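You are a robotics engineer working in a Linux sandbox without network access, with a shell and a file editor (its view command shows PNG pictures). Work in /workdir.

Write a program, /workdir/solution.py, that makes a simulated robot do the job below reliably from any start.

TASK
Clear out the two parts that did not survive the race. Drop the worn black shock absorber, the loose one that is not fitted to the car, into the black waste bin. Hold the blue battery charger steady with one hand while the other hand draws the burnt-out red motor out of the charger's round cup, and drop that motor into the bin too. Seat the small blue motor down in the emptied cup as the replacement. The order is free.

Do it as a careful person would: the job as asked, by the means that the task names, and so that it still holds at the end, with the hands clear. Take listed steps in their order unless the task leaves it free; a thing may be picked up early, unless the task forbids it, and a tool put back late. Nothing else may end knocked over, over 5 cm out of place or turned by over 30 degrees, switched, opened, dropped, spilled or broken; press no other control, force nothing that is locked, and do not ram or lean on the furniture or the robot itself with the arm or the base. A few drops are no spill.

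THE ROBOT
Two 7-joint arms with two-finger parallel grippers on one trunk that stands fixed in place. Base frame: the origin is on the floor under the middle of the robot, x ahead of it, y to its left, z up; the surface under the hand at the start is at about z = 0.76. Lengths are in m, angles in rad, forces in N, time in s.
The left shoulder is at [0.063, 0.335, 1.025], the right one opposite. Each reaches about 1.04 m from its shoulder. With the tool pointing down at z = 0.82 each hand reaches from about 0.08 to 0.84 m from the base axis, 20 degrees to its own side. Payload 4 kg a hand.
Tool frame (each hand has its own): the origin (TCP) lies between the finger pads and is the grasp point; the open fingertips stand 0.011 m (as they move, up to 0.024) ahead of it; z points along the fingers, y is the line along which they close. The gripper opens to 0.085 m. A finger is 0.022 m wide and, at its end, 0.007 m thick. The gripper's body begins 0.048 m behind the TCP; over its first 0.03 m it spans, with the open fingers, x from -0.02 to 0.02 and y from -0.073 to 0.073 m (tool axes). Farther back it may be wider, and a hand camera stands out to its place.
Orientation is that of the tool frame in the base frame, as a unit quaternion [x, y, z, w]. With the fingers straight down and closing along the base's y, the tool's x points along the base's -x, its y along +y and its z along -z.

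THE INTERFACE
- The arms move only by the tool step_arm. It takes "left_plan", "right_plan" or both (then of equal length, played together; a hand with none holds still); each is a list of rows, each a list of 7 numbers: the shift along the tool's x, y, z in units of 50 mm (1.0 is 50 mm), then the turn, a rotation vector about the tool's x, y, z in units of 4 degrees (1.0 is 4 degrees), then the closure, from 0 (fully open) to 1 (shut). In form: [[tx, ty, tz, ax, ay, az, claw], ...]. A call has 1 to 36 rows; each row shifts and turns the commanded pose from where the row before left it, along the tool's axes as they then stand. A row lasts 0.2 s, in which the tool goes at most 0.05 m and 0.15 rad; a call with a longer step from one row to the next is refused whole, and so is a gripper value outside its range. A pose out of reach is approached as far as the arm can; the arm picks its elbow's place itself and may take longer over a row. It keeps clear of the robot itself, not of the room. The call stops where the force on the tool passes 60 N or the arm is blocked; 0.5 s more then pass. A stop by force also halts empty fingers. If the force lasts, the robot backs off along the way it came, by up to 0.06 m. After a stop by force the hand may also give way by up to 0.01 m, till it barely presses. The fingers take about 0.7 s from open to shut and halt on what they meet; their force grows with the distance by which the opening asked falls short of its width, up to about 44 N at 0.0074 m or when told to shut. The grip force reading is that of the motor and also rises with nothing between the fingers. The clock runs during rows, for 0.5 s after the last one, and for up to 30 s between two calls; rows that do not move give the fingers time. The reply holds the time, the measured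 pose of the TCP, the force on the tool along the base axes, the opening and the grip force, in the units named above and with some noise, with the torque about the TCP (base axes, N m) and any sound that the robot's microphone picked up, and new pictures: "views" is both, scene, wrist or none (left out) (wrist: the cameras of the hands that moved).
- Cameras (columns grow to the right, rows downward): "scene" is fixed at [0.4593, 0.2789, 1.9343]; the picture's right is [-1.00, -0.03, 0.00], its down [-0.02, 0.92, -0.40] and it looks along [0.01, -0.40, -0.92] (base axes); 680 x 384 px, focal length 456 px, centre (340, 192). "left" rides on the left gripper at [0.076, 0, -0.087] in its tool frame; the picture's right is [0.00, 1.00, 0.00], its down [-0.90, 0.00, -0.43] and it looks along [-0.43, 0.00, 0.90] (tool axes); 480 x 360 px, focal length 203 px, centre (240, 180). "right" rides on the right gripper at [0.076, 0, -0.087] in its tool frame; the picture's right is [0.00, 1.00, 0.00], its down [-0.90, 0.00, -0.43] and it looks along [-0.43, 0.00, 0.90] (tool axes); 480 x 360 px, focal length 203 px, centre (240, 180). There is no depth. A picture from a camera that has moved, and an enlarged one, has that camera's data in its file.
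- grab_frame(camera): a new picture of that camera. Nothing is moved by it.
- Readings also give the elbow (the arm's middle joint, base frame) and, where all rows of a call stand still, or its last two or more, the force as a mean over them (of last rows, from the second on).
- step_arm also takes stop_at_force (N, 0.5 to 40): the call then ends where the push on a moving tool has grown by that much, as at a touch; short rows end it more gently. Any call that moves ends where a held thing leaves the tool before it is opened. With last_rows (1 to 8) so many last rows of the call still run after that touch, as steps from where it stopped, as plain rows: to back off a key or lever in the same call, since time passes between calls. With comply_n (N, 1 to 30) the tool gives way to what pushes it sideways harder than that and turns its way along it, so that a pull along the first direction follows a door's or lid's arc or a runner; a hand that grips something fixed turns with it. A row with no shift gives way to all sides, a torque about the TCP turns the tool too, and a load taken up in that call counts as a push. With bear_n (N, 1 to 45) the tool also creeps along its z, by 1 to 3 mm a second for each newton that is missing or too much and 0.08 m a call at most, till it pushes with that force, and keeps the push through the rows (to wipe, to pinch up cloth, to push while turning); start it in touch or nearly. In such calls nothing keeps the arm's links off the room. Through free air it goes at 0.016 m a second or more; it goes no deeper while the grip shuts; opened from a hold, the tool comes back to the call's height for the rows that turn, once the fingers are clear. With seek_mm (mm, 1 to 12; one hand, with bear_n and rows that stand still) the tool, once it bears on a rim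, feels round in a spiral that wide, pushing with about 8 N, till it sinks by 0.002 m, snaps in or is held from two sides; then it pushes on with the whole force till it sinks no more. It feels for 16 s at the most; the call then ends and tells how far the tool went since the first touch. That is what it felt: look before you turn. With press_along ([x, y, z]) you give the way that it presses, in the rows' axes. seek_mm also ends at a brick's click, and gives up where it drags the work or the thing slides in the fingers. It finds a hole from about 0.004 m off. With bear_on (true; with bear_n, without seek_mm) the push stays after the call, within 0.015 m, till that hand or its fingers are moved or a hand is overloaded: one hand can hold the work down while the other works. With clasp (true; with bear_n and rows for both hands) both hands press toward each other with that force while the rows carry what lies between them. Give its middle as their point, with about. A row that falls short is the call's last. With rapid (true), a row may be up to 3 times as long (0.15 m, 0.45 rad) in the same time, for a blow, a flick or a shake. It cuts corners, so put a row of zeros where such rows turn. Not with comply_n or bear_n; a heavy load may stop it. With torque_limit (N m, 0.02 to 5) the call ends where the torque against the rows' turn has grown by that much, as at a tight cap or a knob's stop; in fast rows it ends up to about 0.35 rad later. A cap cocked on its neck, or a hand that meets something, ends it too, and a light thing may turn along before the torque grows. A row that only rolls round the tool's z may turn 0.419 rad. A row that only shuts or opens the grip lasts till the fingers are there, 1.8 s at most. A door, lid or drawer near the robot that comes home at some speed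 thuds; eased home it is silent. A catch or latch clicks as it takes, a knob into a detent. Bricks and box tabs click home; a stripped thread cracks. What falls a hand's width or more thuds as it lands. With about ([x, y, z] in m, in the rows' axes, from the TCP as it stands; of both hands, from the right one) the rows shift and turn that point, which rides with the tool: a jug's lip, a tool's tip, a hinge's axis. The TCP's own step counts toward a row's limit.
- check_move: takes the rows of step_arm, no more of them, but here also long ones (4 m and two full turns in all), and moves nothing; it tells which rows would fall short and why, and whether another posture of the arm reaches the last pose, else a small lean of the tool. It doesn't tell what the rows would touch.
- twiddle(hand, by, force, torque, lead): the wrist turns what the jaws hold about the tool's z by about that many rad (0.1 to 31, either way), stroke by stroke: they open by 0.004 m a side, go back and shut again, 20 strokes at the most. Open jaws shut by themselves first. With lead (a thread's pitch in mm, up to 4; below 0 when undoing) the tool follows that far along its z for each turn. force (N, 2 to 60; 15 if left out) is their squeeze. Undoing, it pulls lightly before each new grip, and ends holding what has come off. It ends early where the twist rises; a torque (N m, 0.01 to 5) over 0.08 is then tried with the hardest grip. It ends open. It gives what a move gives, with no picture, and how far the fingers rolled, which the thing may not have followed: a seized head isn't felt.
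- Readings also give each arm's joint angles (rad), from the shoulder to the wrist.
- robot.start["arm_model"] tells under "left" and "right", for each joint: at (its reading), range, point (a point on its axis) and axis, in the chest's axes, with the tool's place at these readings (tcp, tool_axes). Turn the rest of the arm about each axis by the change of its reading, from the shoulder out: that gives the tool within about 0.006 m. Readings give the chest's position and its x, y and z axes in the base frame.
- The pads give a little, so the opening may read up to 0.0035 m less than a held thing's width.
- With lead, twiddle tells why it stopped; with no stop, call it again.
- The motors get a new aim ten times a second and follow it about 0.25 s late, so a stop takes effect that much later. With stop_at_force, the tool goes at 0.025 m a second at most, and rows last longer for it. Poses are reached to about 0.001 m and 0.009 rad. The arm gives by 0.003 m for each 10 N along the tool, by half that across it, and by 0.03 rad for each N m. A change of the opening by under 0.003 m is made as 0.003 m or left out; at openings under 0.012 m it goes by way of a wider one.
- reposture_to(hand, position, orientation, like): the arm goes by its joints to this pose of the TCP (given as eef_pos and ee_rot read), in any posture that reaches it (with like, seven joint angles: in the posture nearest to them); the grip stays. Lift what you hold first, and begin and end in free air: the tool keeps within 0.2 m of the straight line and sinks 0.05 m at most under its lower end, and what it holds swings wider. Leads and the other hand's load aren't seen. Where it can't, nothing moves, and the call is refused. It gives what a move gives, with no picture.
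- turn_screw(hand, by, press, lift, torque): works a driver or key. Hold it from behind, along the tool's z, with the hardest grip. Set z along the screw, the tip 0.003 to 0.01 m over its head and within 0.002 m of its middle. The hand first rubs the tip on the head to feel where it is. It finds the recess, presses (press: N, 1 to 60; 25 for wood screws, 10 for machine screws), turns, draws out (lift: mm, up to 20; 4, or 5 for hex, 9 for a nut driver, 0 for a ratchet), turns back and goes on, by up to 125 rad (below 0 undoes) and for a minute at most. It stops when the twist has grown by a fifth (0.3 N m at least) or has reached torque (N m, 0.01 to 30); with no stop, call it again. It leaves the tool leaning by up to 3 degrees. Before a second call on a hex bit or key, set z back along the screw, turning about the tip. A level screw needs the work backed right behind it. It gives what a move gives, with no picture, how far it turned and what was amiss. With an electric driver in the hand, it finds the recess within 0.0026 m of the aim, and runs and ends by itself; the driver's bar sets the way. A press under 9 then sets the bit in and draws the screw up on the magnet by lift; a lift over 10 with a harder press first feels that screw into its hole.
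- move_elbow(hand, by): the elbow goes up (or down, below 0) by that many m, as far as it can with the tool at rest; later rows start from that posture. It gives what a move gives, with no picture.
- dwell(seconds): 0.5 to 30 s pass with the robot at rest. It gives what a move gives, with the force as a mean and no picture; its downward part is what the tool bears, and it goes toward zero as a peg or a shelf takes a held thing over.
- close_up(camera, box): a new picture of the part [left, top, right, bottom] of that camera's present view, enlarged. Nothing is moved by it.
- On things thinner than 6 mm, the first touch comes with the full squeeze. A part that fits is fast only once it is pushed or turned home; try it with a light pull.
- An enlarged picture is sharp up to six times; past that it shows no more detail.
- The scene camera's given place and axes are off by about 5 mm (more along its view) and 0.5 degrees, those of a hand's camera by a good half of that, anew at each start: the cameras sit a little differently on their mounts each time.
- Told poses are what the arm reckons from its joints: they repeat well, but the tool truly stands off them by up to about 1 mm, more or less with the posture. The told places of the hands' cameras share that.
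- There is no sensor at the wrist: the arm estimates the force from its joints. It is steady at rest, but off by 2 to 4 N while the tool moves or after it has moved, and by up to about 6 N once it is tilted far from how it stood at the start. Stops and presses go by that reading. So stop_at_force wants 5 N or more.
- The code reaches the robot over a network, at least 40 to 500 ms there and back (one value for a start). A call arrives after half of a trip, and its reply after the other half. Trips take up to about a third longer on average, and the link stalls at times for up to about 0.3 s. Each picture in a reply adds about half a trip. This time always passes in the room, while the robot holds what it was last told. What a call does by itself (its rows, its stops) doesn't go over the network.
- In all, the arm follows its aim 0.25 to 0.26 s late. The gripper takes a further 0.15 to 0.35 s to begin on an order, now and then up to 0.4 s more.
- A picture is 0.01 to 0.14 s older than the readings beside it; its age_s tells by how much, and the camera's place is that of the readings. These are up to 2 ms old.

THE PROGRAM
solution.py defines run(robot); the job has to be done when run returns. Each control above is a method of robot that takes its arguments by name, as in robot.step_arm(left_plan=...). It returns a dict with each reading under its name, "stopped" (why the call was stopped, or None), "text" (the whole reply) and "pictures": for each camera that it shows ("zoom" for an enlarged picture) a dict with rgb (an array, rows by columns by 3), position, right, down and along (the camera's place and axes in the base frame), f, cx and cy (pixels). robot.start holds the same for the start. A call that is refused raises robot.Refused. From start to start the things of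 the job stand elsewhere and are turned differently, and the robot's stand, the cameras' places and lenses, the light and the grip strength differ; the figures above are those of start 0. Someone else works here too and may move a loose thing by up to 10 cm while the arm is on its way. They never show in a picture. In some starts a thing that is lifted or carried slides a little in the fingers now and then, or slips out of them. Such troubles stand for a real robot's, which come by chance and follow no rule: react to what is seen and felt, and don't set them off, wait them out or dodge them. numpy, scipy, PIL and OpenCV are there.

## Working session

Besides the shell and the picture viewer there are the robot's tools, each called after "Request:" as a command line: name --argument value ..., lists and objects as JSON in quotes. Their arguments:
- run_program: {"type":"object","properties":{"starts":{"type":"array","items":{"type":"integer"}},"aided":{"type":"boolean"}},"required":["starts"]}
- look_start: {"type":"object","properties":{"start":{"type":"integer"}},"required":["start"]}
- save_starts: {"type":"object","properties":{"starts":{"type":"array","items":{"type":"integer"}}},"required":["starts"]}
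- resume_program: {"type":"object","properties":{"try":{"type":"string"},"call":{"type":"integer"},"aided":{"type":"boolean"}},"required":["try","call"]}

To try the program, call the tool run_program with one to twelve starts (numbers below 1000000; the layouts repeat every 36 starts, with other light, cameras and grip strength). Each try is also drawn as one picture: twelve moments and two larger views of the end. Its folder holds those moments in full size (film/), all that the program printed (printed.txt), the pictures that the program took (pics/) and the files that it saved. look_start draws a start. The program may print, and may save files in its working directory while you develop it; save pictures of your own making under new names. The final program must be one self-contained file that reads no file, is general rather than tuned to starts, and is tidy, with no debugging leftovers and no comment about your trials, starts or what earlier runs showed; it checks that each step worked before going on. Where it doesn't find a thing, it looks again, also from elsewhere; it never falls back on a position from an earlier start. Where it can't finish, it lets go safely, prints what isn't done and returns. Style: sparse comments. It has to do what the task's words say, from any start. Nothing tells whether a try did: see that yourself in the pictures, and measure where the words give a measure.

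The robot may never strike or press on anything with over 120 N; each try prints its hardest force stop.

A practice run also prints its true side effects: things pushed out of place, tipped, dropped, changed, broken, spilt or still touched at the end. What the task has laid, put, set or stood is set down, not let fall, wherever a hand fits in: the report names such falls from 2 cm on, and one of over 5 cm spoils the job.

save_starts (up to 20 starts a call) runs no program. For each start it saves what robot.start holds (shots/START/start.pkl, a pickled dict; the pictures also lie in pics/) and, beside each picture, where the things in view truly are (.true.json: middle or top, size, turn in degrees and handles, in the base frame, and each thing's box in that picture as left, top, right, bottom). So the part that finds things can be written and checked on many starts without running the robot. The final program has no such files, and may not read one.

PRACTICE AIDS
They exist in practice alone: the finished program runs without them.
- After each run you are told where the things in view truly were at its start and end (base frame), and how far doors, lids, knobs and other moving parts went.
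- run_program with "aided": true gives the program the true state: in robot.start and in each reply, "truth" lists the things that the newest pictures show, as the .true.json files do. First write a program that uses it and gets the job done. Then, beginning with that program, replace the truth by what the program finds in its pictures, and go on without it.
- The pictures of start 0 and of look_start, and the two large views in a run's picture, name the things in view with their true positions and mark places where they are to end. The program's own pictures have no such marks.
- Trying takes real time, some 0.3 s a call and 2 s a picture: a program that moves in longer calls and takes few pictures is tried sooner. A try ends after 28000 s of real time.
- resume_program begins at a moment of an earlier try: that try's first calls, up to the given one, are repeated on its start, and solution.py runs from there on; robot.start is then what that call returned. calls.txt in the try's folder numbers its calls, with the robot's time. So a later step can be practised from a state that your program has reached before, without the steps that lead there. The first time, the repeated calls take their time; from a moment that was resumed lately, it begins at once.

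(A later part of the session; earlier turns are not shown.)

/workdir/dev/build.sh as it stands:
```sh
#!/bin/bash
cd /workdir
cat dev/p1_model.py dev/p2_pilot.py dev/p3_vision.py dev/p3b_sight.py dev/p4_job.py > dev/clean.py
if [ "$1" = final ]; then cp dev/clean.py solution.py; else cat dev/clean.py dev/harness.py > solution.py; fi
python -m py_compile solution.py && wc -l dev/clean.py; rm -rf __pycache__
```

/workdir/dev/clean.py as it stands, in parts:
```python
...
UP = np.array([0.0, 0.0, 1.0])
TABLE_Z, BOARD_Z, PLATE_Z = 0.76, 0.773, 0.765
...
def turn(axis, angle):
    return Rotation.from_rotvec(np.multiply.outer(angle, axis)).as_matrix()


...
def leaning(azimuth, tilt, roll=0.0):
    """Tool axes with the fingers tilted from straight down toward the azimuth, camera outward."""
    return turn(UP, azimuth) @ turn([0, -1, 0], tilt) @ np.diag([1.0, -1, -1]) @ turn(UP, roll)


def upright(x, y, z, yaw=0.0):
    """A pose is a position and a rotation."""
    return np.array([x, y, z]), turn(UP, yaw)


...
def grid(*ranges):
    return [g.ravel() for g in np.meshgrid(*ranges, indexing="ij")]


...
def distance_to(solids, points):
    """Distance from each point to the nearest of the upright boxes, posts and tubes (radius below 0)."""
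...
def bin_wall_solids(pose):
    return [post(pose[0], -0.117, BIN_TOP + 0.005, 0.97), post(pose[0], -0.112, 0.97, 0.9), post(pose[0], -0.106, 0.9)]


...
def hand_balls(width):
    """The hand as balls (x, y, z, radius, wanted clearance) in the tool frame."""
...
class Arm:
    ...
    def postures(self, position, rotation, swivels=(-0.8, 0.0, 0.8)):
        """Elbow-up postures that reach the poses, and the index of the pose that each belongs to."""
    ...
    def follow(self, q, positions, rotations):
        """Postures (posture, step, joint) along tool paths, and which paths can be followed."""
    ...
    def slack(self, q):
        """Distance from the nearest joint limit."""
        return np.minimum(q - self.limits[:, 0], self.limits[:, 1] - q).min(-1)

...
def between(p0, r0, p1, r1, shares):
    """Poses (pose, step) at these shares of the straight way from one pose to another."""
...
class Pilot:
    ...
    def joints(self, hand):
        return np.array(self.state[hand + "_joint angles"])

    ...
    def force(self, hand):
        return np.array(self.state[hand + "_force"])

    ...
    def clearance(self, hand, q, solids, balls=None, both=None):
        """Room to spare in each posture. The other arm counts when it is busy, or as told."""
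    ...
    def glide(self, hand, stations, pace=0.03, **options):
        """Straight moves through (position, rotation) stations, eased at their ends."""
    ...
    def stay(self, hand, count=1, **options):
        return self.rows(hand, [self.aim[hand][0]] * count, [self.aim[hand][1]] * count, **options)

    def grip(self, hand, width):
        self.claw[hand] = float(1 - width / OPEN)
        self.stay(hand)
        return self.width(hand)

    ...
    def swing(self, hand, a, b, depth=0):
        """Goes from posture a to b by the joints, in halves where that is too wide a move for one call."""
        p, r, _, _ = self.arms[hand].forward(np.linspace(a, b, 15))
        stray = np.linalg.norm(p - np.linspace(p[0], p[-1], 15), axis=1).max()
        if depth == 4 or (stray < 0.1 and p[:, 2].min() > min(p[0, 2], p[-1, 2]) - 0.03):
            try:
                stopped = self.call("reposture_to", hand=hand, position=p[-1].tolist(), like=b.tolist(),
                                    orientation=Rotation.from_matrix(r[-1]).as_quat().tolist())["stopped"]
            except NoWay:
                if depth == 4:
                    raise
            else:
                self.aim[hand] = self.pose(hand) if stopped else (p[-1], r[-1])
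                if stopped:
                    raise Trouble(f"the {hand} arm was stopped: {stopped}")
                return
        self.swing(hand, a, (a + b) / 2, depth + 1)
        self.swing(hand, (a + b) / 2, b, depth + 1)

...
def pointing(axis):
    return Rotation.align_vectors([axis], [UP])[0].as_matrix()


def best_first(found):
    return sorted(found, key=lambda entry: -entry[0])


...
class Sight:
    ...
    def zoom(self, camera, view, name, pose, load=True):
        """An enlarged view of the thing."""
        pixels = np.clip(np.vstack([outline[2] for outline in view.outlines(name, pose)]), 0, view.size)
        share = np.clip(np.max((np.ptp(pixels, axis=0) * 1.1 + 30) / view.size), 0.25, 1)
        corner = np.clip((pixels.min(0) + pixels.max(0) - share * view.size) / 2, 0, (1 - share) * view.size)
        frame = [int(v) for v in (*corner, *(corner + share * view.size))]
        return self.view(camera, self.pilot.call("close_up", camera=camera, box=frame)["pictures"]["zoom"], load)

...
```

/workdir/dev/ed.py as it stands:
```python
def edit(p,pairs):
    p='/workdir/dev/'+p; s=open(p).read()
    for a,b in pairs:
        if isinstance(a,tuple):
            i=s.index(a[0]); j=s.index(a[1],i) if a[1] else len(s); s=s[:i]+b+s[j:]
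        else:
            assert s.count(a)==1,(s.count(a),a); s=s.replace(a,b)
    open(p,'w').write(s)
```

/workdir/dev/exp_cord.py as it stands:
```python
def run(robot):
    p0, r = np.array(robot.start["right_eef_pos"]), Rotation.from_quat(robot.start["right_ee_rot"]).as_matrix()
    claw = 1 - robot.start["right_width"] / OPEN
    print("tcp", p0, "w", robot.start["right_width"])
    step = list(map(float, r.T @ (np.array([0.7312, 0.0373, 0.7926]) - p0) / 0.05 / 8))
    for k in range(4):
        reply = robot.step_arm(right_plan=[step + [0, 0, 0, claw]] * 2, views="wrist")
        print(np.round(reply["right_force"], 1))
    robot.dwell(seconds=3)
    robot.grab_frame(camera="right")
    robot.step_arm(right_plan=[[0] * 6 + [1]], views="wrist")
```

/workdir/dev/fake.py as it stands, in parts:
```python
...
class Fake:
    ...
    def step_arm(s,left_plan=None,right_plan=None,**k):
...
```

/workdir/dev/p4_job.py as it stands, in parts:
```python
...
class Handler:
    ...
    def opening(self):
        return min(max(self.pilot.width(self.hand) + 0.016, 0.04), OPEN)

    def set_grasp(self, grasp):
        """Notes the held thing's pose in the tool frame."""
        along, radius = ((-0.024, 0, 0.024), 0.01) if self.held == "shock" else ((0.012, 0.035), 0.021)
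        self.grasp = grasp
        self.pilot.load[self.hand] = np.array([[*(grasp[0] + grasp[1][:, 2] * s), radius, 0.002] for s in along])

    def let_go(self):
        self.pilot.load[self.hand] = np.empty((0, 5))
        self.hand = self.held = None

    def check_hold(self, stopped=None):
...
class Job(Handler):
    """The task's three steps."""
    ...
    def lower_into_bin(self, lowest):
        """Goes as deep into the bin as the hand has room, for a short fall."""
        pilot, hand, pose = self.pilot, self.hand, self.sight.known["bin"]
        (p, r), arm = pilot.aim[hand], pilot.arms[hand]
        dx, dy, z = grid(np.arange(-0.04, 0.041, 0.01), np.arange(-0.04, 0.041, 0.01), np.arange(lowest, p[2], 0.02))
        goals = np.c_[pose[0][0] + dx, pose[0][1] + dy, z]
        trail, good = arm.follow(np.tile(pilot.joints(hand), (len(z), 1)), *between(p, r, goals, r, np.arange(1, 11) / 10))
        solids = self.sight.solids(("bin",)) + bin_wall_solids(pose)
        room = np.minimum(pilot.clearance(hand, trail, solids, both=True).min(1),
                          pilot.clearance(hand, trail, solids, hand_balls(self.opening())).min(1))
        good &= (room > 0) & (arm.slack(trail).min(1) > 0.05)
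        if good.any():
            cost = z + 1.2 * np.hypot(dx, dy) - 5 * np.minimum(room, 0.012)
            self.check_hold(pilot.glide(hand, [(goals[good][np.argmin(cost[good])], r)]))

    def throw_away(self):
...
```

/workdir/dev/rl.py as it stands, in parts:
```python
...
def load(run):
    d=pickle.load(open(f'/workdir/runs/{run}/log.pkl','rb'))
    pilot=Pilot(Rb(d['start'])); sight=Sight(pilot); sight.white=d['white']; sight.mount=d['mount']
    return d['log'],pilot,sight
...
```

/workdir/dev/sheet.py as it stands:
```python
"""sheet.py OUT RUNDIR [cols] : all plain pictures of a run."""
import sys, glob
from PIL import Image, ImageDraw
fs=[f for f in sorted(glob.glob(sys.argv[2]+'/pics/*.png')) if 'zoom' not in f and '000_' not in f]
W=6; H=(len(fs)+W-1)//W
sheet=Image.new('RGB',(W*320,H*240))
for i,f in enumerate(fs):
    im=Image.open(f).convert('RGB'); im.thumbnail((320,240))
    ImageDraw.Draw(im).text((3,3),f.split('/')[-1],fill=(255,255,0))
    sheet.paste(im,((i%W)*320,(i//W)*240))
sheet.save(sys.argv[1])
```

```bash
cd /workdir; grep -c dwell runs/047_*/calls.txt; cat runs/047_start704081/calls.txt | sed 's/ s / /; s/step_arm/st/; s/grab_frame/G/; s/reposture_to/REP/; s/close_up/Z/' | awk '{printf "%s | ", $0} END {print ""}'; python dev/sheet.py v/s704081.png runs/047_start704081
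```

```text
runs/047_start648002/calls.txt:1
runs/047_start654233/calls.txt:0
runs/047_start660464/calls.txt:0
runs/047_start666695/calls.txt:0
runs/047_start672926/calls.txt:0
runs/047_start679157/calls.txt:0
runs/047_start685388/calls.txt:0
runs/047_start691619/calls.txt:0
runs/047_start697850/calls.txt:0
runs/047_start704081/calls.txt:1
runs/047_start710312/calls.txt:0
runs/047_start716543/calls.txt:2
1 0.1 G | 2 0.2 G | 3 0.7 G | 4 7.1 st | 5 10.0 REP | 6 12.6 REP | 7 12.7 G | 8 14.7 REP | 9 14.8 G | 10 15.1 Z | 11 19.1 st | 12 21.8 REP | 13 25.6 REP | 14 26.4 st | 15 26.4 G | 16 26.6 Z | 17 30.3 st | 18 30.3 G | 19 32.4 st | 20 32.5 G | 21 34.7 st | 22 36.1 st | 23 37.5 st | 24 40.1 st | 25 43.4 REP | 26 45.6 REP | 27 46.5 st | 28 46.6 G | 29 46.8 Z | 30 49.5 st | 31 49.6 G | 32 51.6 st | 33 51.7 G | 34 53.9 st | 35 55.8 st | 36 57.8 st | 37 59.0 st | 38 59.8 st | 39 61.5 st | 40 61.5 G | 41 68.3 st | 42 70.4 st | 43 73.1 dwell | 44 73.2 G | 45 77.0 REP | 46 78.6 REP | 47 78.6 G | 48 79.0 Z | 49 81.3 st | 50 84.7 REP | 51 87.4 REP | 52 89.9 REP | 53 90.7 st | 54 90.8 G | 55 90.9 Z | 56 92.2 st | 57 92.3 G | 58 94.3 st | 59 94.4 G | 60 96.7 st | 61 98.0 st | 62 100.0 st | 63 100.1 G | 64 104.9 REP | 65 107.5 REP | 66 112.8 st | 67 112.9 G | 68 115.2 st | 69 116.5 st | 70 117.5 st | 71 118.9 st | 72 119.0 G | 73 120.6 st | 74 125.1 st | 75 128.5 REP | 76 131.7 REP | 77 132.5 st | 78 132.5 G | 79 132.7 Z | 80 135.0 st | 81 135.1 G | 82 137.2 st | 83 137.2 G | 84 139.6 st | 85 141.2 st | 86 143.2 st | 87 143.2 G | 88 149.5 REP | 89 155.5 st | 90 155.6 G | 91 157.9 st | 92 159.0 st | 93 160.0 st | 94 161.8 st | 95 161.9 G | 96 163.3 st | 97 169.0 st | 98 174.7 REP | 99 177.8 REP | 100 178.6 st | 101 178.6 G | 102 178.8 Z | 103 186.0 REP | 104 186.8 st | 105 186.8 G | 106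 188.9 st | 107 188.9 G | 108 191.2 st | 109 192.6 st | 110 194.7 st | 111 200.9 st | 112 201.0 G | 113 201.2 Z | 114 201.5 G | 115 202.9 st | 116 205.1 st | 117 206.5 st | 118 212.0 st | 119 213.1 st | 120 214.7 st | 121 214.8 G | 122 214.9 Z | 123 215.1 Z | 124 219.1 REP | 125 220.5 REP | 
```

View /workdir/v/s704081.png

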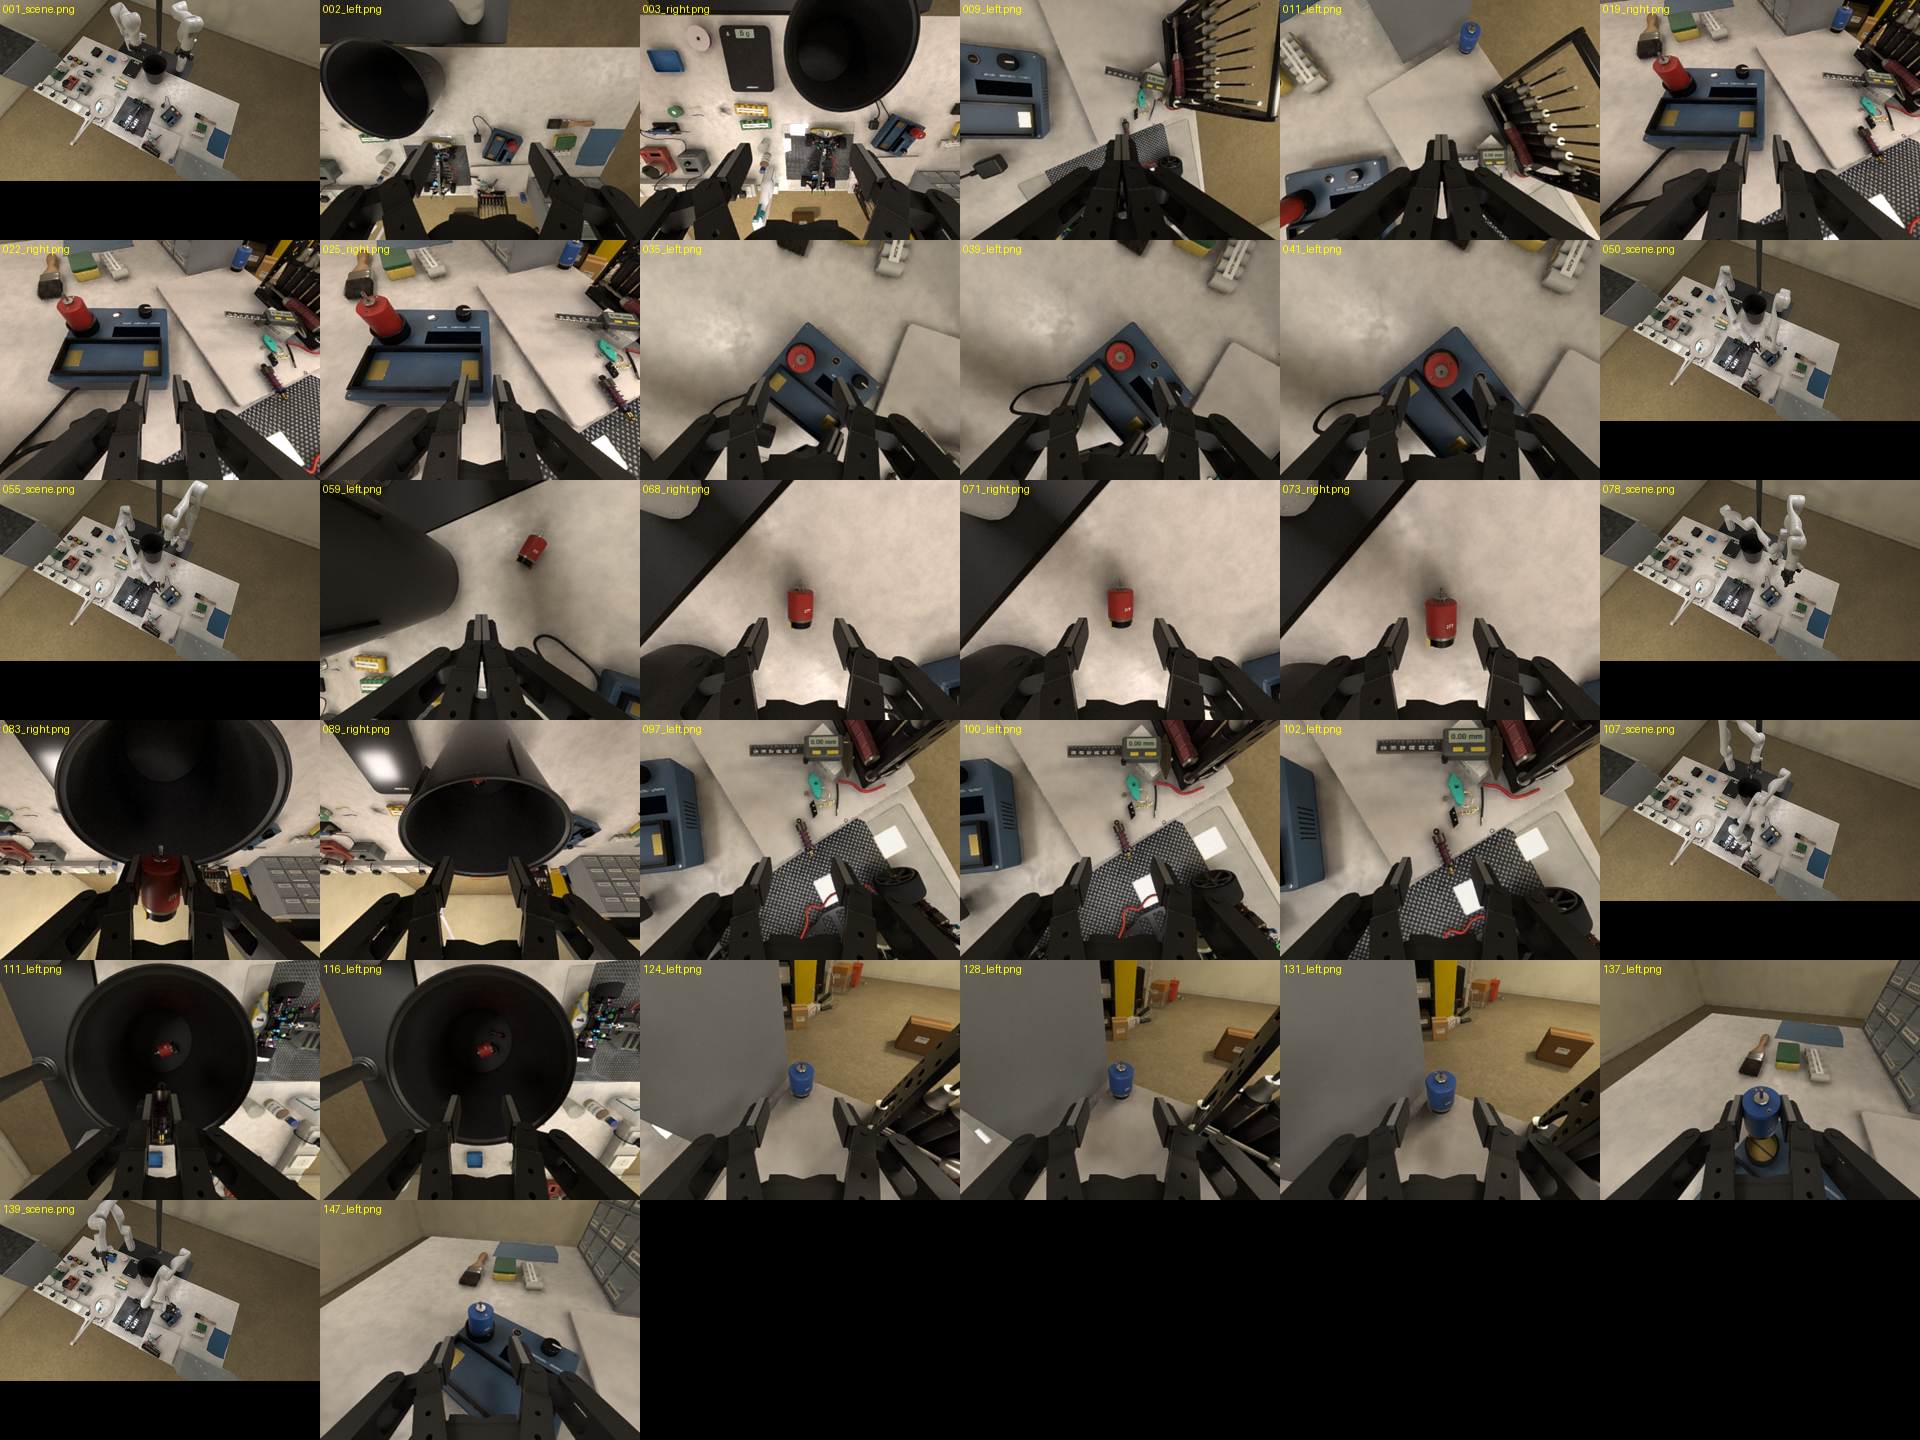

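```bash
cd /workdir; for n in 083 089; do python -c "
import json; j=json.load(open('runs/047_start704081/pics/${n}_right.json')); print({k:j[k] for k in j if k in ('position','along','down','age_s')})"; done; cat > dev/exp_cord.py <<'E'


def run(robot):
    s = robot.start
    p0, r = np.array(s["right_eef_pos"]), Rotation.from_quat(s["right_ee_rot"]).as_matrix()
    print("tcp", p0, "z", r[:, 2].round(2), "x", r[:, 0].round(2), "w", s["right_width"], "F", s["right_force"], s["right_joint angles"])
    robot.close_up(camera="scene", box=[250, 60, 420, 200])
    robot.grab_frame(camera="right")
    robot.step_arm(right_plan=[[0] * 6 + [0.4]], views="none")
    for k in range(5):
        reply = robot.close_up(camera="scene", box=[250, 60, 420, 200])
        robot.grab_frame(camera="right")
        reply = robot.dwell(seconds=0.5)
        print(reply["t"], reply["right_force"])
E
cat dev/clean.py dev/exp_cord.py > solution.py
```

```text
{'position': [0.1602, 0.085, 1.1374], 'down': [0.5718, -0.0012, 0.8205], 'along': [0.8205, 0.0007, -0.5718], 'age_s': 0.052}
{'position': [0.16, 0.0846, 1.1374], 'down': [0.5673, -0.0049, 0.8235], 'along': [0.8236, 0.0028, -0.5673], 'age_s': 0.05}
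```

Request:
resume_program --try "047_start704081" --call 68

```text
start 704081: the program ran to its end; ended at 123 s after 18 calls; force stops 0; side effects: bin was pushed out of place; picture: runs/048_start704081/film.png
truly, at the start (base frame, m): shock absorber middle [0.834, 0.322, 0.781], turned -90.0 degrees; waste bin middle [0.292, 0.123, 0.895], turned 23.0 degrees; battery charger middle [0.625, 0.47, 0.79], turned 159.0 degrees; electric motor middle [0.581, 0.51, 0.829], turned 159.0 degrees; electric motor middle [0.987, 0.623, 0.8], turned -31.0 degrees; charger motor cup top [0.581, 0.51, 0.802], turned 159.0 degrees
truly, at the end (base frame, m): shock absorber middle [0.834, 0.322, 0.781], turned -90.0 degrees; waste bin middle [0.349, 0.095, 0.895], turned 15.0 degrees; battery charger middle [0.625, 0.465, 0.79], turned 157.0 degrees; electric motor middle [0.358, 0.078, 0.782], turned 112.0 degrees; electric motor middle [0.987, 0.623, 0.8], turned -31.0 degrees; charger motor cup top [0.583, 0.507, 0.802], turned 157.0 degrees; kitchen scale middle [0.32, -0.15, 0.769], turned -90.0 degrees; kitchen scale tare button middle [0.234, -0.205, 0.779], slid to -0.0 (shut 0.0, open 0.002); battery charger cord middle [0.494, 0.368, 0.782]; front left car wheel middle [0.644, 0.074, 0.793], turned to -0.0 degrees (shut 0.0, open 360.0); battery pack middle [0.505, -0.17, 0.771], turned -94.0 degrees; charger plug middle [0.566, 0.349, 0.781], turned -89.0 degrees; front suspension arm middle [0.651, 0.188, 0.782], turned to -0.0 degrees (shut 0.0, open 6.0)
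truly, parts that move: charger mode dial turns from 0 (shut) to 120 (open) degrees: 0 at the start, 0 to 0 on the way, 0 at the end; front right car wheel turns from 0 (shut) to 360 (open) degrees: -0 at the start, -0 to -0 on the way, -0 at the end; front suspension arm turns from 0 (shut) to 6 (open) degrees: -0 at the start, -0 to -0 on the way, -0 at the end; front suspension arm turns from 0 (shut) to 6 (open) degrees: -0 at the start, -0 to -0 on the way, -0 at the end; front suspension arm turns from 0 (shut) to 6 (open) degrees: -0 at the start, -0 to -0 on the way, -0 at the end; front left car wheel turns from 0 (shut) to 360 (open) degrees: -0 at the start, -0 to -0 on the way, -0 at the end; upper washers drawer slides from 0 (shut) to 125 (open) mm: 0 at the start, 0 to 0 on the way, 0 at the end; kitchen scale tare button slides from 0 (shut) to 2 (open) mm: -0 at the start, -0 to -0 on the way, -0 at the end
tcp [0.2942 0.0945 1.0299] z [ 0.5   0.   -0.86] x [-0.86  0.   -0.5 ] w 0.0347 F [-0.2, -0.8, -1.0] [1.51, 0.342, 0.173, 1.634, 0.511, 1.101, 1.571]
117.9 [-0.4, -1.0, -0.1]
119.3 [-0.5, -0.9, 0.0]
120.6 [-0.4, -0.9, 0.0]
121.9 [-0.4, -0.9, -0.1]
123.3 [-0.3, -0.9, -0.1]
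```

```bash
cd /workdir; cp dev/final_044.py solution.py; python - <<'E'
from PIL import Image, ImageDraw
import glob
fs=[f for f in sorted(glob.glob('runs/048_start704081/pics/*.png'))][-12:]
s=Image.new('RGB',(1920,560))
for i,f in enumerate(fs):
    im=Image.open(f).convert('RGB').resize((320,280 if 'zoom' in f else 240),Image.LANCZOS); ImageDraw.Draw(im).text((4,4),f.split('/')[-1],fill=(255,255,0)); s.paste(im,(i//2*320,i%2*280))
s.save('v/z048.png')
E
```

```text
(no output)
```

View /workdir/v/z048.png

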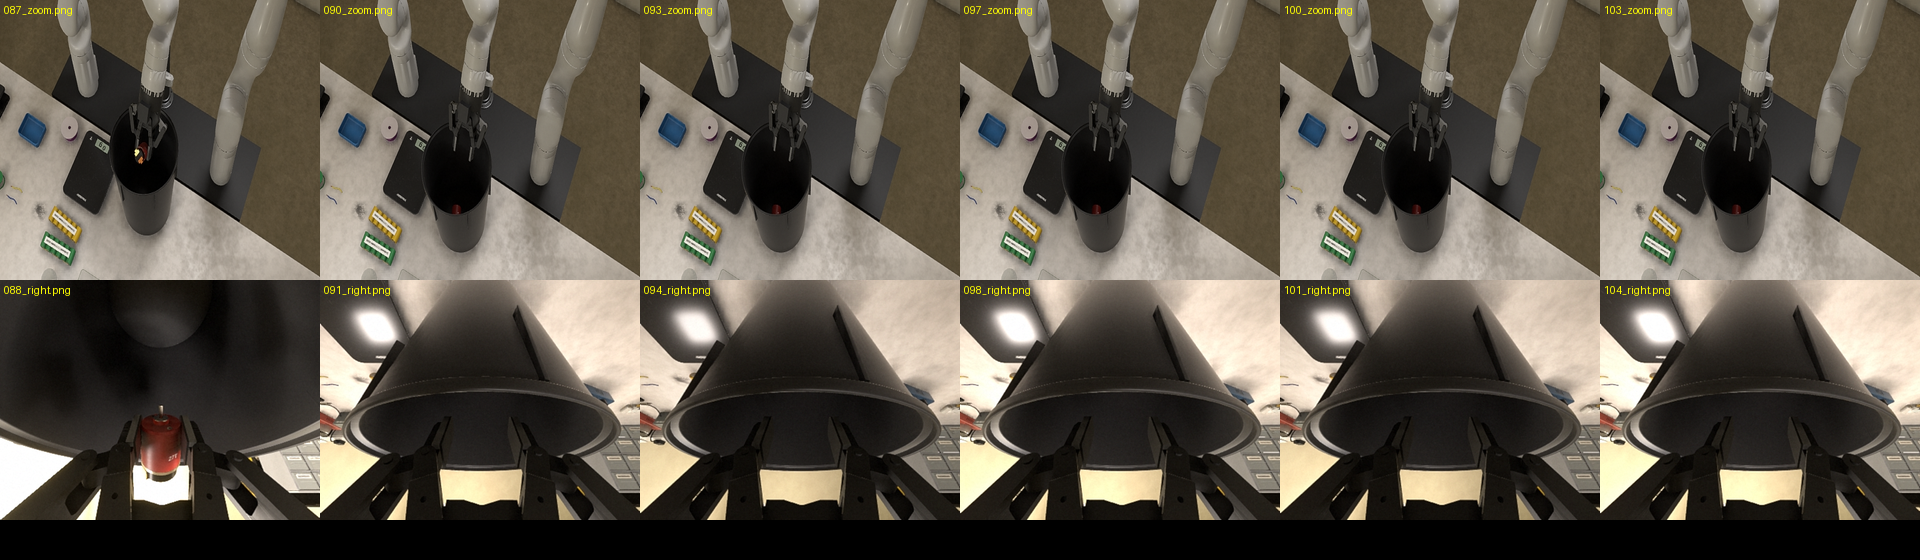

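```bash
cd /workdir; cat > /tmp/e/depth.py <<'E'
import sys; sys.path.insert(0,'/workdir/dev')
from clean import *
pose=upright(0,0,TABLE_Z); solids=bin_wall_solids(pose)
balls=hand_balls(0.051)
dx,dy,z=grid(np.arange(-0.06,0.061,0.01),np.arange(-0.06,0.061,0.01),np.arange(0.85,1.1,0.01))
P=np.c_[dx,dy,z]
for lim in (0.041,0.061):
  for roll in (0,np.pi/2,np.pi):
    out=[]
    for t in (0,8,15,22,30,38,45,50,55,60,65,75):
        r=leaning(0.0,np.radians(t),roll)
        c=P[:,None]+balls[:,:3]@r.T
        ok=((distance_to(solids,c)-balls[:,3]-balls[:,4]).min(1)>0)&(np.abs(dx)<lim)&(np.abs(dy)<lim)
        out.append(f'{t}:{z[ok].min():.2f}')
    print(lim,round(roll,1),' '.join(out))
E
python /tmp/e/depth.py; rm -rf dev/__pycache__; sed -n 238,280p dev/p4_job.py | tail -8
python - <<'E'
# tilt of the hand at the post-drop look, over the recent unaided runs
import glob,json,numpy as np
from PIL import Image
for d in sorted(glob.glob('/workdir/runs/04[47]_start*')):
    out=[]
    for f in sorted(glob.glob(d+'/pics/*.json')):
        if 'zoom' in f or 'scene' in f or int(f.split('/')[-1][:3])<8: continue
        j=json.load(open(f)); a,dn=np.array(j['along']),np.array(j['down'])
        z=0.903*a-0.43*dn; x=-0.43*a-0.903*dn
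        tcp=np.array(j['position'])-0.076*x+0.087*z
        if abs(tcp[2]-1.10)<0.004: out.append(f"{np.degrees(np.arccos(min(1,-z[2]/np.linalg.norm(z)))):.0f}{'v' if x[2]<-0.1 else ''}")
    print(int(d.split('start')[-1])%36,out[::2],end='; ')
E
```

```text
0.041 0 0:0.85 8:0.85 15:0.85 22:0.85 30:0.89 38:0.93 45:0.96 50:0.98 55:1.00 60:1.01 65:1.03 75:1.05
0.041 1.6 0:0.85 8:0.85 15:0.85 22:0.85 30:0.90 38:0.96 45:0.98 50:0.99 55:1.00 60:1.02 65:1.03 75:1.05
0.041 3.1 0:0.85 8:0.85 15:0.85 22:0.94 30:0.99 38:1.01 45:1.01 50:1.02 55:1.02 60:1.03 65:1.04 75:1.05
0.061 0 0:0.85 8:0.85 15:0.85 22:0.85 30:0.87 38:0.91 45:0.94 50:0.97 55:0.99 60:1.00 65:1.02 75:1.05
0.061 1.6 0:0.85 8:0.85 15:0.85 22:0.85 30:0.87 38:0.94 45:0.97 50:0.98 55:1.00 60:1.01 65:1.03 75:1.05
0.061 3.1 0:0.85 8:0.85 15:0.85 22:0.85 30:0.95 38:0.98 45:1.00 50:1.02 55:1.02 60:1.03 65:1.04 75:1.05
            k = np.flatnonzero(good)[np.argmax(worth[good])]
            pilot.make_way(other(hand), trail[k], solids)
            self.check_hold()
            self.check_hold(pilot.glide(hand, [(p[k], r[k]) for p, r in stations[1:]], 0.035))
            return index[pick[k]]
        k = np.argmax(score - 0.2 * np.linalg.norm(q - pilot.joints(hand), axis=1))
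        try:
            pilot.travel(hand, q[k], solids)
0 ['15', '0']; 3 ['0', '0']; 6 ['0', '15']; 9 ['15', '0']; 12 ['0', '0']; 15 ['0', '0']; 18 ['15', '15']; 21 ['0', '0']; 24 ['0', '15']; 27 ['15', '0']; 30 ['15', '30']; 33 ['0', '15']; 2 ['0', '15']; 5 ['15', '15']; 8 ['55', '75']; 11 ['0', '15']; 14 ['0', '0']; 17 ['55', '50']; 20 ['15', '0']; 23 ['0', '15']; 26 ['15', '0']; 29 ['30v', '0']; 32 ['0', '15']; 35 ['0', '30']; 
```

```bash
cd /workdir/dev; cat > /tmp/e/ed2.py <<'E'
from ed import edit
edit('p4_job.py',[('''        """Goes as deep into the bin as the hand has room, for a short fall."""
        pilot, hand, pose = self.pilot, self.hand, self.sight.known["bin"]
        (p, r), arm = pilot.aim[hand], pilot.arms[hand]
        dx, dy, z = grid(np.arange(-0.04, 0.041, 0.01), np.arange(-0.04, 0.041, 0.01), np.arange(lowest, p[2], 0.02))
        goals = np.c_[pose[0][0] + dx, pose[0][1] + dy, z]
        trail, good = arm.follow(np.tile(pilot.joints(hand), (len(z), 1)), *between(p, r, goals, r, np.arange(1, 11) / 10))
        solids = self.sight.solids(("bin",)) + bin_wall_solids(pose)
        room = np.minimum(pilot.clearance(hand, trail, solids, both=True).min(1),
                          pilot.clearance(hand, trail, solids, hand_balls(self.opening())).min(1))
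        good &= (room > 0) & (arm.slack(trail).min(1) > 0.05)
        if good.any():
            cost = z + 1.2 * np.hypot(dx, dy) - 5 * np.minimum(room, 0.012)
            self.check_hold(pilot.glide(hand, [(goals[good][np.argmin(cost[good])], r)]))
''','''        """Goes as deep into the bin as the hand has room, turning upright where that helps: a long fall kicks the bin."""
        pilot, hand, pose = self.pilot, self.hand, self.sight.known["bin"]
        (p, r), arm, balls = pilot.aim[hand], pilot.arms[hand], hand_balls(self.opening())
        aside, lean = np.arange(-0.04, 0.041, 0.01), Rotation.align_vectors([-UP], [r[:, 2]])[0].as_rotvec()
        dx, dy, z, share = grid(aside, aside, np.arange(lowest, p[2], 0.02), [0, 0.25, 0.5, 1])
        goals, turned = np.c_[pose[0][0] + dx, pose[0][1] + dy, z], turn(lean, share) @ r
        cost = z + 1.2 * np.hypot(dx, dy) + 0.01 * share
        fits = np.flatnonzero(hand_room(goals, turned, balls, bin_wall_solids(pose)) > 0)
        fits = fits[np.isin(fits, arm.postures(goals[fits], turned[fits], (0.0,))[1] * 0 + 0) | True]
''')]) if False else None
edit('p4_job.py',[('''        """Goes as deep into the bin as the hand has room, for a short fall."""
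        pilot, hand, pose = self.pilot, self.hand, self.sight.known["bin"]
        (p, r), arm = pilot.aim[hand], pilot.arms[hand]
        dx, dy, z = grid(np.arange(-0.04, 0.041, 0.01), np.arange(-0.04, 0.041, 0.01), np.arange(lowest, p[2], 0.02))
        goals = np.c_[pose[0][0] + dx, pose[0][1] + dy, z]
        trail, good = arm.follow(np.tile(pilot.joints(hand), (len(z), 1)), *between(p, r, goals, r, np.arange(1, 11) / 10))
        solids = self.sight.solids(("bin",)) + bin_wall_solids(pose)
        room = np.minimum(pilot.clearance(hand, trail, solids, both=True).min(1),
                          pilot.clearance(hand, trail, solids, hand_balls(self.opening())).min(1))
        good &= (room > 0) & (arm.slack(trail).min(1) > 0.05)
        if good.any():
            cost = z + 1.2 * np.hypot(dx, dy) - 5 * np.minimum(room, 0.012)
            self.check_hold(pilot.glide(hand, [(goals[good][np.argmin(cost[good])], r)]))
''','''        """Goes as deep into the bin as the hand has room, turning upright where that helps: a long fall kicks the bin."""
        pilot, hand, pose = self.pilot, self.hand, self.sight.known["bin"]
        (p, r), arm = pilot.aim[hand], pilot.arms[hand]
        solids = self.sight.solids(("bin",)) + bin_wall_solids(pose)
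        dx, dy, z = grid(np.arange(-0.04, 0.041, 0.01), np.arange(-0.04, 0.041, 0.01), np.arange(lowest, p[2], 0.02))
        goals, found = np.c_[pose[0][0] + dx, pose[0][1] + dy, z], []
        lean = Rotation.align_vectors([-UP], [r[:, 2]])[0].as_rotvec()
        for share in (0, 0.5, 1) if np.linalg.norm(lean) > 0.3 else (0,):
            turned = turn(lean, share) @ r
            path = between(p, r, goals, turned, np.arange(1, 11) / 10)
            trail, good = arm.follow(np.tile(pilot.joints(hand), (len(z), 1)), *path)
            room = np.minimum(pilot.clearance(hand, trail, solids, both=True).min(1),
                              pilot.clearance(hand, trail, solids, hand_balls(self.opening())).min(1))
            good &= (room > 0) & (arm.slack(trail).min(1) > 0.05)
            merit = 5 * np.minimum(room, 0.012) - z - 1.2 * np.hypot(dx, dy)
            found += [(merit[k], goals[k], turned) for k in np.flatnonzero(good)]
        if found:
            self.check_hold(pilot.glide(hand, [best_first(found)[0][1:]]))
''')])
E
PYTHONPATH=. python /tmp/e/ed2.py; rm -rf __pycache__; grep -n -A3 "^def best_first" p3_vision.py; cd /workdir; dev/build.sh final; cat > dev/exp_cord.py <<'E'


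def run(robot):
    import time
    job = Job(robot)
    pilot, sight = job.pilot, job.sight
    sight.known["bench"] = upright(0.89, 0.478, TABLE_Z, 0.0)
    sight.known["bin"] = upright(0.292, 0.123, TABLE_Z)
    job.hand, job.held = "right", "red"
    pilot.claw["right"] = 1.0
    job.set_grasp((np.array([-0.03, 0, 0.01]), pointing(np.array([1.0, 0, 0]))))
    above = pilot.aim["right"]
    t = time.process_time()
    job.lower_into_bin(0.85)
    p, r = pilot.pose("right")
    print("tcp", p, "z", r[:, 2].round(2), "cpu", time.process_time() - t, pilot.force("right"), pilot.joints("right"))
    robot.grab_frame(camera="scene")
    pilot.grip("right", job.opening()); job.let_go(); pilot.stay("right", 2)
    print(pilot.glide("right", [above]))
    robot.grab_frame(camera="right")
E
cat dev/clean.py dev/exp_cord.py > solution.py
```

```text
333:def best_first(found):
334-    return sorted(found, key=lambda entry: -entry[0])
335-
336-
1861 dev/clean.py
```

Request:
resume_program --try "047_start704081" --call 67

```text
start 704081: the program ran to its end; ended at 121 s after 6 calls; force stops 0; side effects: none; picture: runs/049_start704081/film.png
truly, at the start (base frame, m): shock absorber middle [0.834, 0.322, 0.781], turned -90.0 degrees; waste bin middle [0.292, 0.123, 0.895], turned 23.0 degrees; battery charger middle [0.625, 0.47, 0.79], turned 159.0 degrees; electric motor middle [0.581, 0.51, 0.829], turned 159.0 degrees; electric motor middle [0.987, 0.623, 0.8], turned -31.0 degrees; charger motor cup top [0.581, 0.51, 0.802], turned 159.0 degrees
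truly, at the end (base frame, m): shock absorber middle [0.834, 0.322, 0.781], turned -90.0 degrees; waste bin middle [0.276, 0.1, 0.895], turned 16.0 degrees; battery charger middle [0.625, 0.465, 0.79], turned 157.0 degrees; electric motor middle [0.216, 0.084, 0.782], turned 13.0 degrees; electric motor middle [0.987, 0.623, 0.8], turned -31.0 degrees; charger motor cup top [0.583, 0.507, 0.802], turned 157.0 degrees; kitchen scale middle [0.32, -0.15, 0.769], turned -90.0 degrees
truly, parts that move: charger mode dial turns from 0 (shut) to 120 (open) degrees: 0 at the start, 0 to 0 on the way, 0 at the end; front right car wheel turns from 0 (shut) to 360 (open) degrees: -0 at the start, -0 to -0 on the way, -0 at the end; front suspension arm turns from 0 (shut) to 6 (open) degrees: -0 at the start, -0 to -0 on the way, -0 at the end; front suspension arm turns from 0 (shut) to 6 (open) degrees: -0 at the start, -0 to -0 on the way, -0 at the end; front suspension arm turns from 0 (shut) to 6 (open) degrees: -0 at the start, -0 to -0 on the way, -0 at the end; front left car wheel turns from 0 (shut) to 360 (open) degrees: -0 at the start, -0 to -0 on the way, -0 at the end; upper washers drawer slides from 0 (shut) to 125 (open) mm: 0 at the start, 0 to 0 on the way, 0 at the end; kitchen scale tare button slides from 0 (shut) to 2 (open) mm: -0 at the start, -0 to -0 on the way, -0 at the end
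tcp [0.2925 0.1228 0.9698] z [ 0.01 -0.   -1.  ] cpu 1.941620726 [ 1.2 -1.4 -0.9] [ 1.136  0.531  0.065  1.391 -0.028  1.218  2.066]
None
```

```bash
cd /workdir; cat > dev/exp_dump.py <<'E'
def run(robot):
    import pickle
    pickle.dump({k: v for k, v in robot.start.items() if k != "pictures"}, open("st.pkl", "wb"))
E
cp dev/exp_dump.py solution.py
```

```text
(no output)
```

Request:
resume_program --try "047_start704081" --call 67

```text
start 704081: the program ran to its end; ended at 113 s after 0 calls; force stops 0; side effects: motor is still touched; picture: runs/050_start704081/film.png
truly, at the start (base frame, m): shock absorber middle [0.834, 0.322, 0.781], turned -90.0 degrees; waste bin middle [0.292, 0.123, 0.895], turned 23.0 degrees; battery charger middle [0.625, 0.47, 0.79], turned 159.0 degrees; electric motor middle [0.581, 0.51, 0.829], turned 159.0 degrees; electric motor middle [0.987, 0.623, 0.8], turned -31.0 degrees; charger motor cup top [0.581, 0.51, 0.802], turned 159.0 degrees
truly, at the end (base frame, m): shock absorber middle [0.834, 0.322, 0.781], turned -90.0 degrees; waste bin middle [0.295, 0.095, 0.895], turned 14.0 degrees; battery charger middle [0.625, 0.465, 0.79], turned 157.0 degrees; electric motor middle [0.286, 0.085, 1.098], turned 70.0 degrees; electric motor middle [0.987, 0.623, 0.8], turned -31.0 degrees; charger motor cup top [0.583, 0.507, 0.802], turned 157.0 degrees; motor shaft middle [0.281, 0.085, 1.094], turned to -0.1 degrees (shut 0.0, open 360.0); kitchen scale middle [0.32, -0.15, 0.769], turned -90.0 degrees
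truly, parts that move: motor shaft turns from 0 (shut) to 360 (open) degrees: -0.1 at the start, -0.1 to -0.1 on the way, -0.1 at the end
```

```bash
cd /workdir; cp dev/final_044.py solution.py; cat > /tmp/e/d2.py <<'E'
import sys,pickle,glob; sys.path.insert(0,'/workdir/dev')
from clean import *
class Fake: Refused=RuntimeError
rb=Fake(); rb.start=pickle.load(open(sorted(glob.glob('/workdir/runs/*704081/st.pkl'))[-1],'rb'))
job=Job(rb); pilot,sight=job.pilot,job.sight
sight.known["bench"] = upright(0.89, 0.478, TABLE_Z, 0.0); pose=sight.known["bin"] = upright(0.292, 0.123, TABLE_Z)
job.hand, job.held = hand,_="right", "red"
job.set_grasp((np.array([-0.03, 0, 0.01]), pointing(np.array([1.0, 0, 0]))))
(p, r), arm = pilot.aim[hand], pilot.arms[hand]
print(p,pilot.pose('left')[0],pilot.joints('left'))
solids = sight.solids(("bin",)) + bin_wall_solids(pose)
dx, dy, z = grid(np.arange(-0.04, 0.041, 0.01), np.arange(-0.04, 0.041, 0.01), np.arange(0.85, p[2], 0.02))
goals=np.c_[pose[0][0] + dx, pose[0][1] + dy, z]
lean = Rotation.align_vectors([-UP], [r[:, 2]])[0].as_rotvec()
for share in (0.5,1):
  turned=turn(lean,share)@r
  for legs in (1,2):
    s=np.arange(1,11)/10
    path=between(p,r,goals,turned,s) if legs==1 else [np.concatenate(x,1) for x in zip(between(p+0*goals,r,p,turned,s[1::2]),between(p,turned,goals,turned,s))]
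    trail,good=arm.follow(np.tile(pilot.joints(hand),(len(z),1)),*path)
    tests=dict(ik=good,slack=arm.slack(trail).min(1)>0.05,wall=pilot.clearance(hand,trail,solids,both=False).min(1)>0,mate=pilot.clearance(hand,trail,solids[:1],both=True).min(1)>0,trunk=pilot.clearance(hand,trail,solids[:1],both=False).min(1)>0,opened=pilot.clearance(hand,trail,solids,hand_balls(job.opening())).min(1)>0)
    print(share,legs,{k:round(z[v].min(initial=9),2) for k,v in tests.items()},z[np.all(list(tests.values()),0)].min(initial=9))
E
python /tmp/e/d2.py; rm -rf dev/__pycache__
```

```text
[0.27   0.0846 1.0994] [-0.0426  0.8819  1.2001] [-1.689  0.173  0.089  1.346 -0.035  1.025 -2.058]
0.5 1 {'ik': np.float64(0.85), 'slack': np.float64(0.85), 'wall': np.float64(0.95), 'mate': np.float64(0.85), 'trunk': np.float64(0.85), 'opened': np.float64(0.95)} 0.9500000000000001
0.5 2 {'ik': np.float64(0.85), 'slack': np.float64(0.85), 'wall': np.float64(0.93), 'mate': np.float64(0.85), 'trunk': np.float64(0.85), 'opened': np.float64(0.93)} 0.93
1 1 {'ik': np.float64(0.85), 'slack': np.float64(0.85), 'wall': np.float64(0.91), 'mate': np.float64(0.85), 'trunk': np.float64(0.85), 'opened': np.float64(0.91)} 0.91
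1 2 {'ik': np.float64(0.85), 'slack': np.float64(0.85), 'wall': np.float64(0.85), 'mate': np.float64(0.85), 'trunk': np.float64(0.85), 'opened': np.float64(0.85)} 0.85
```

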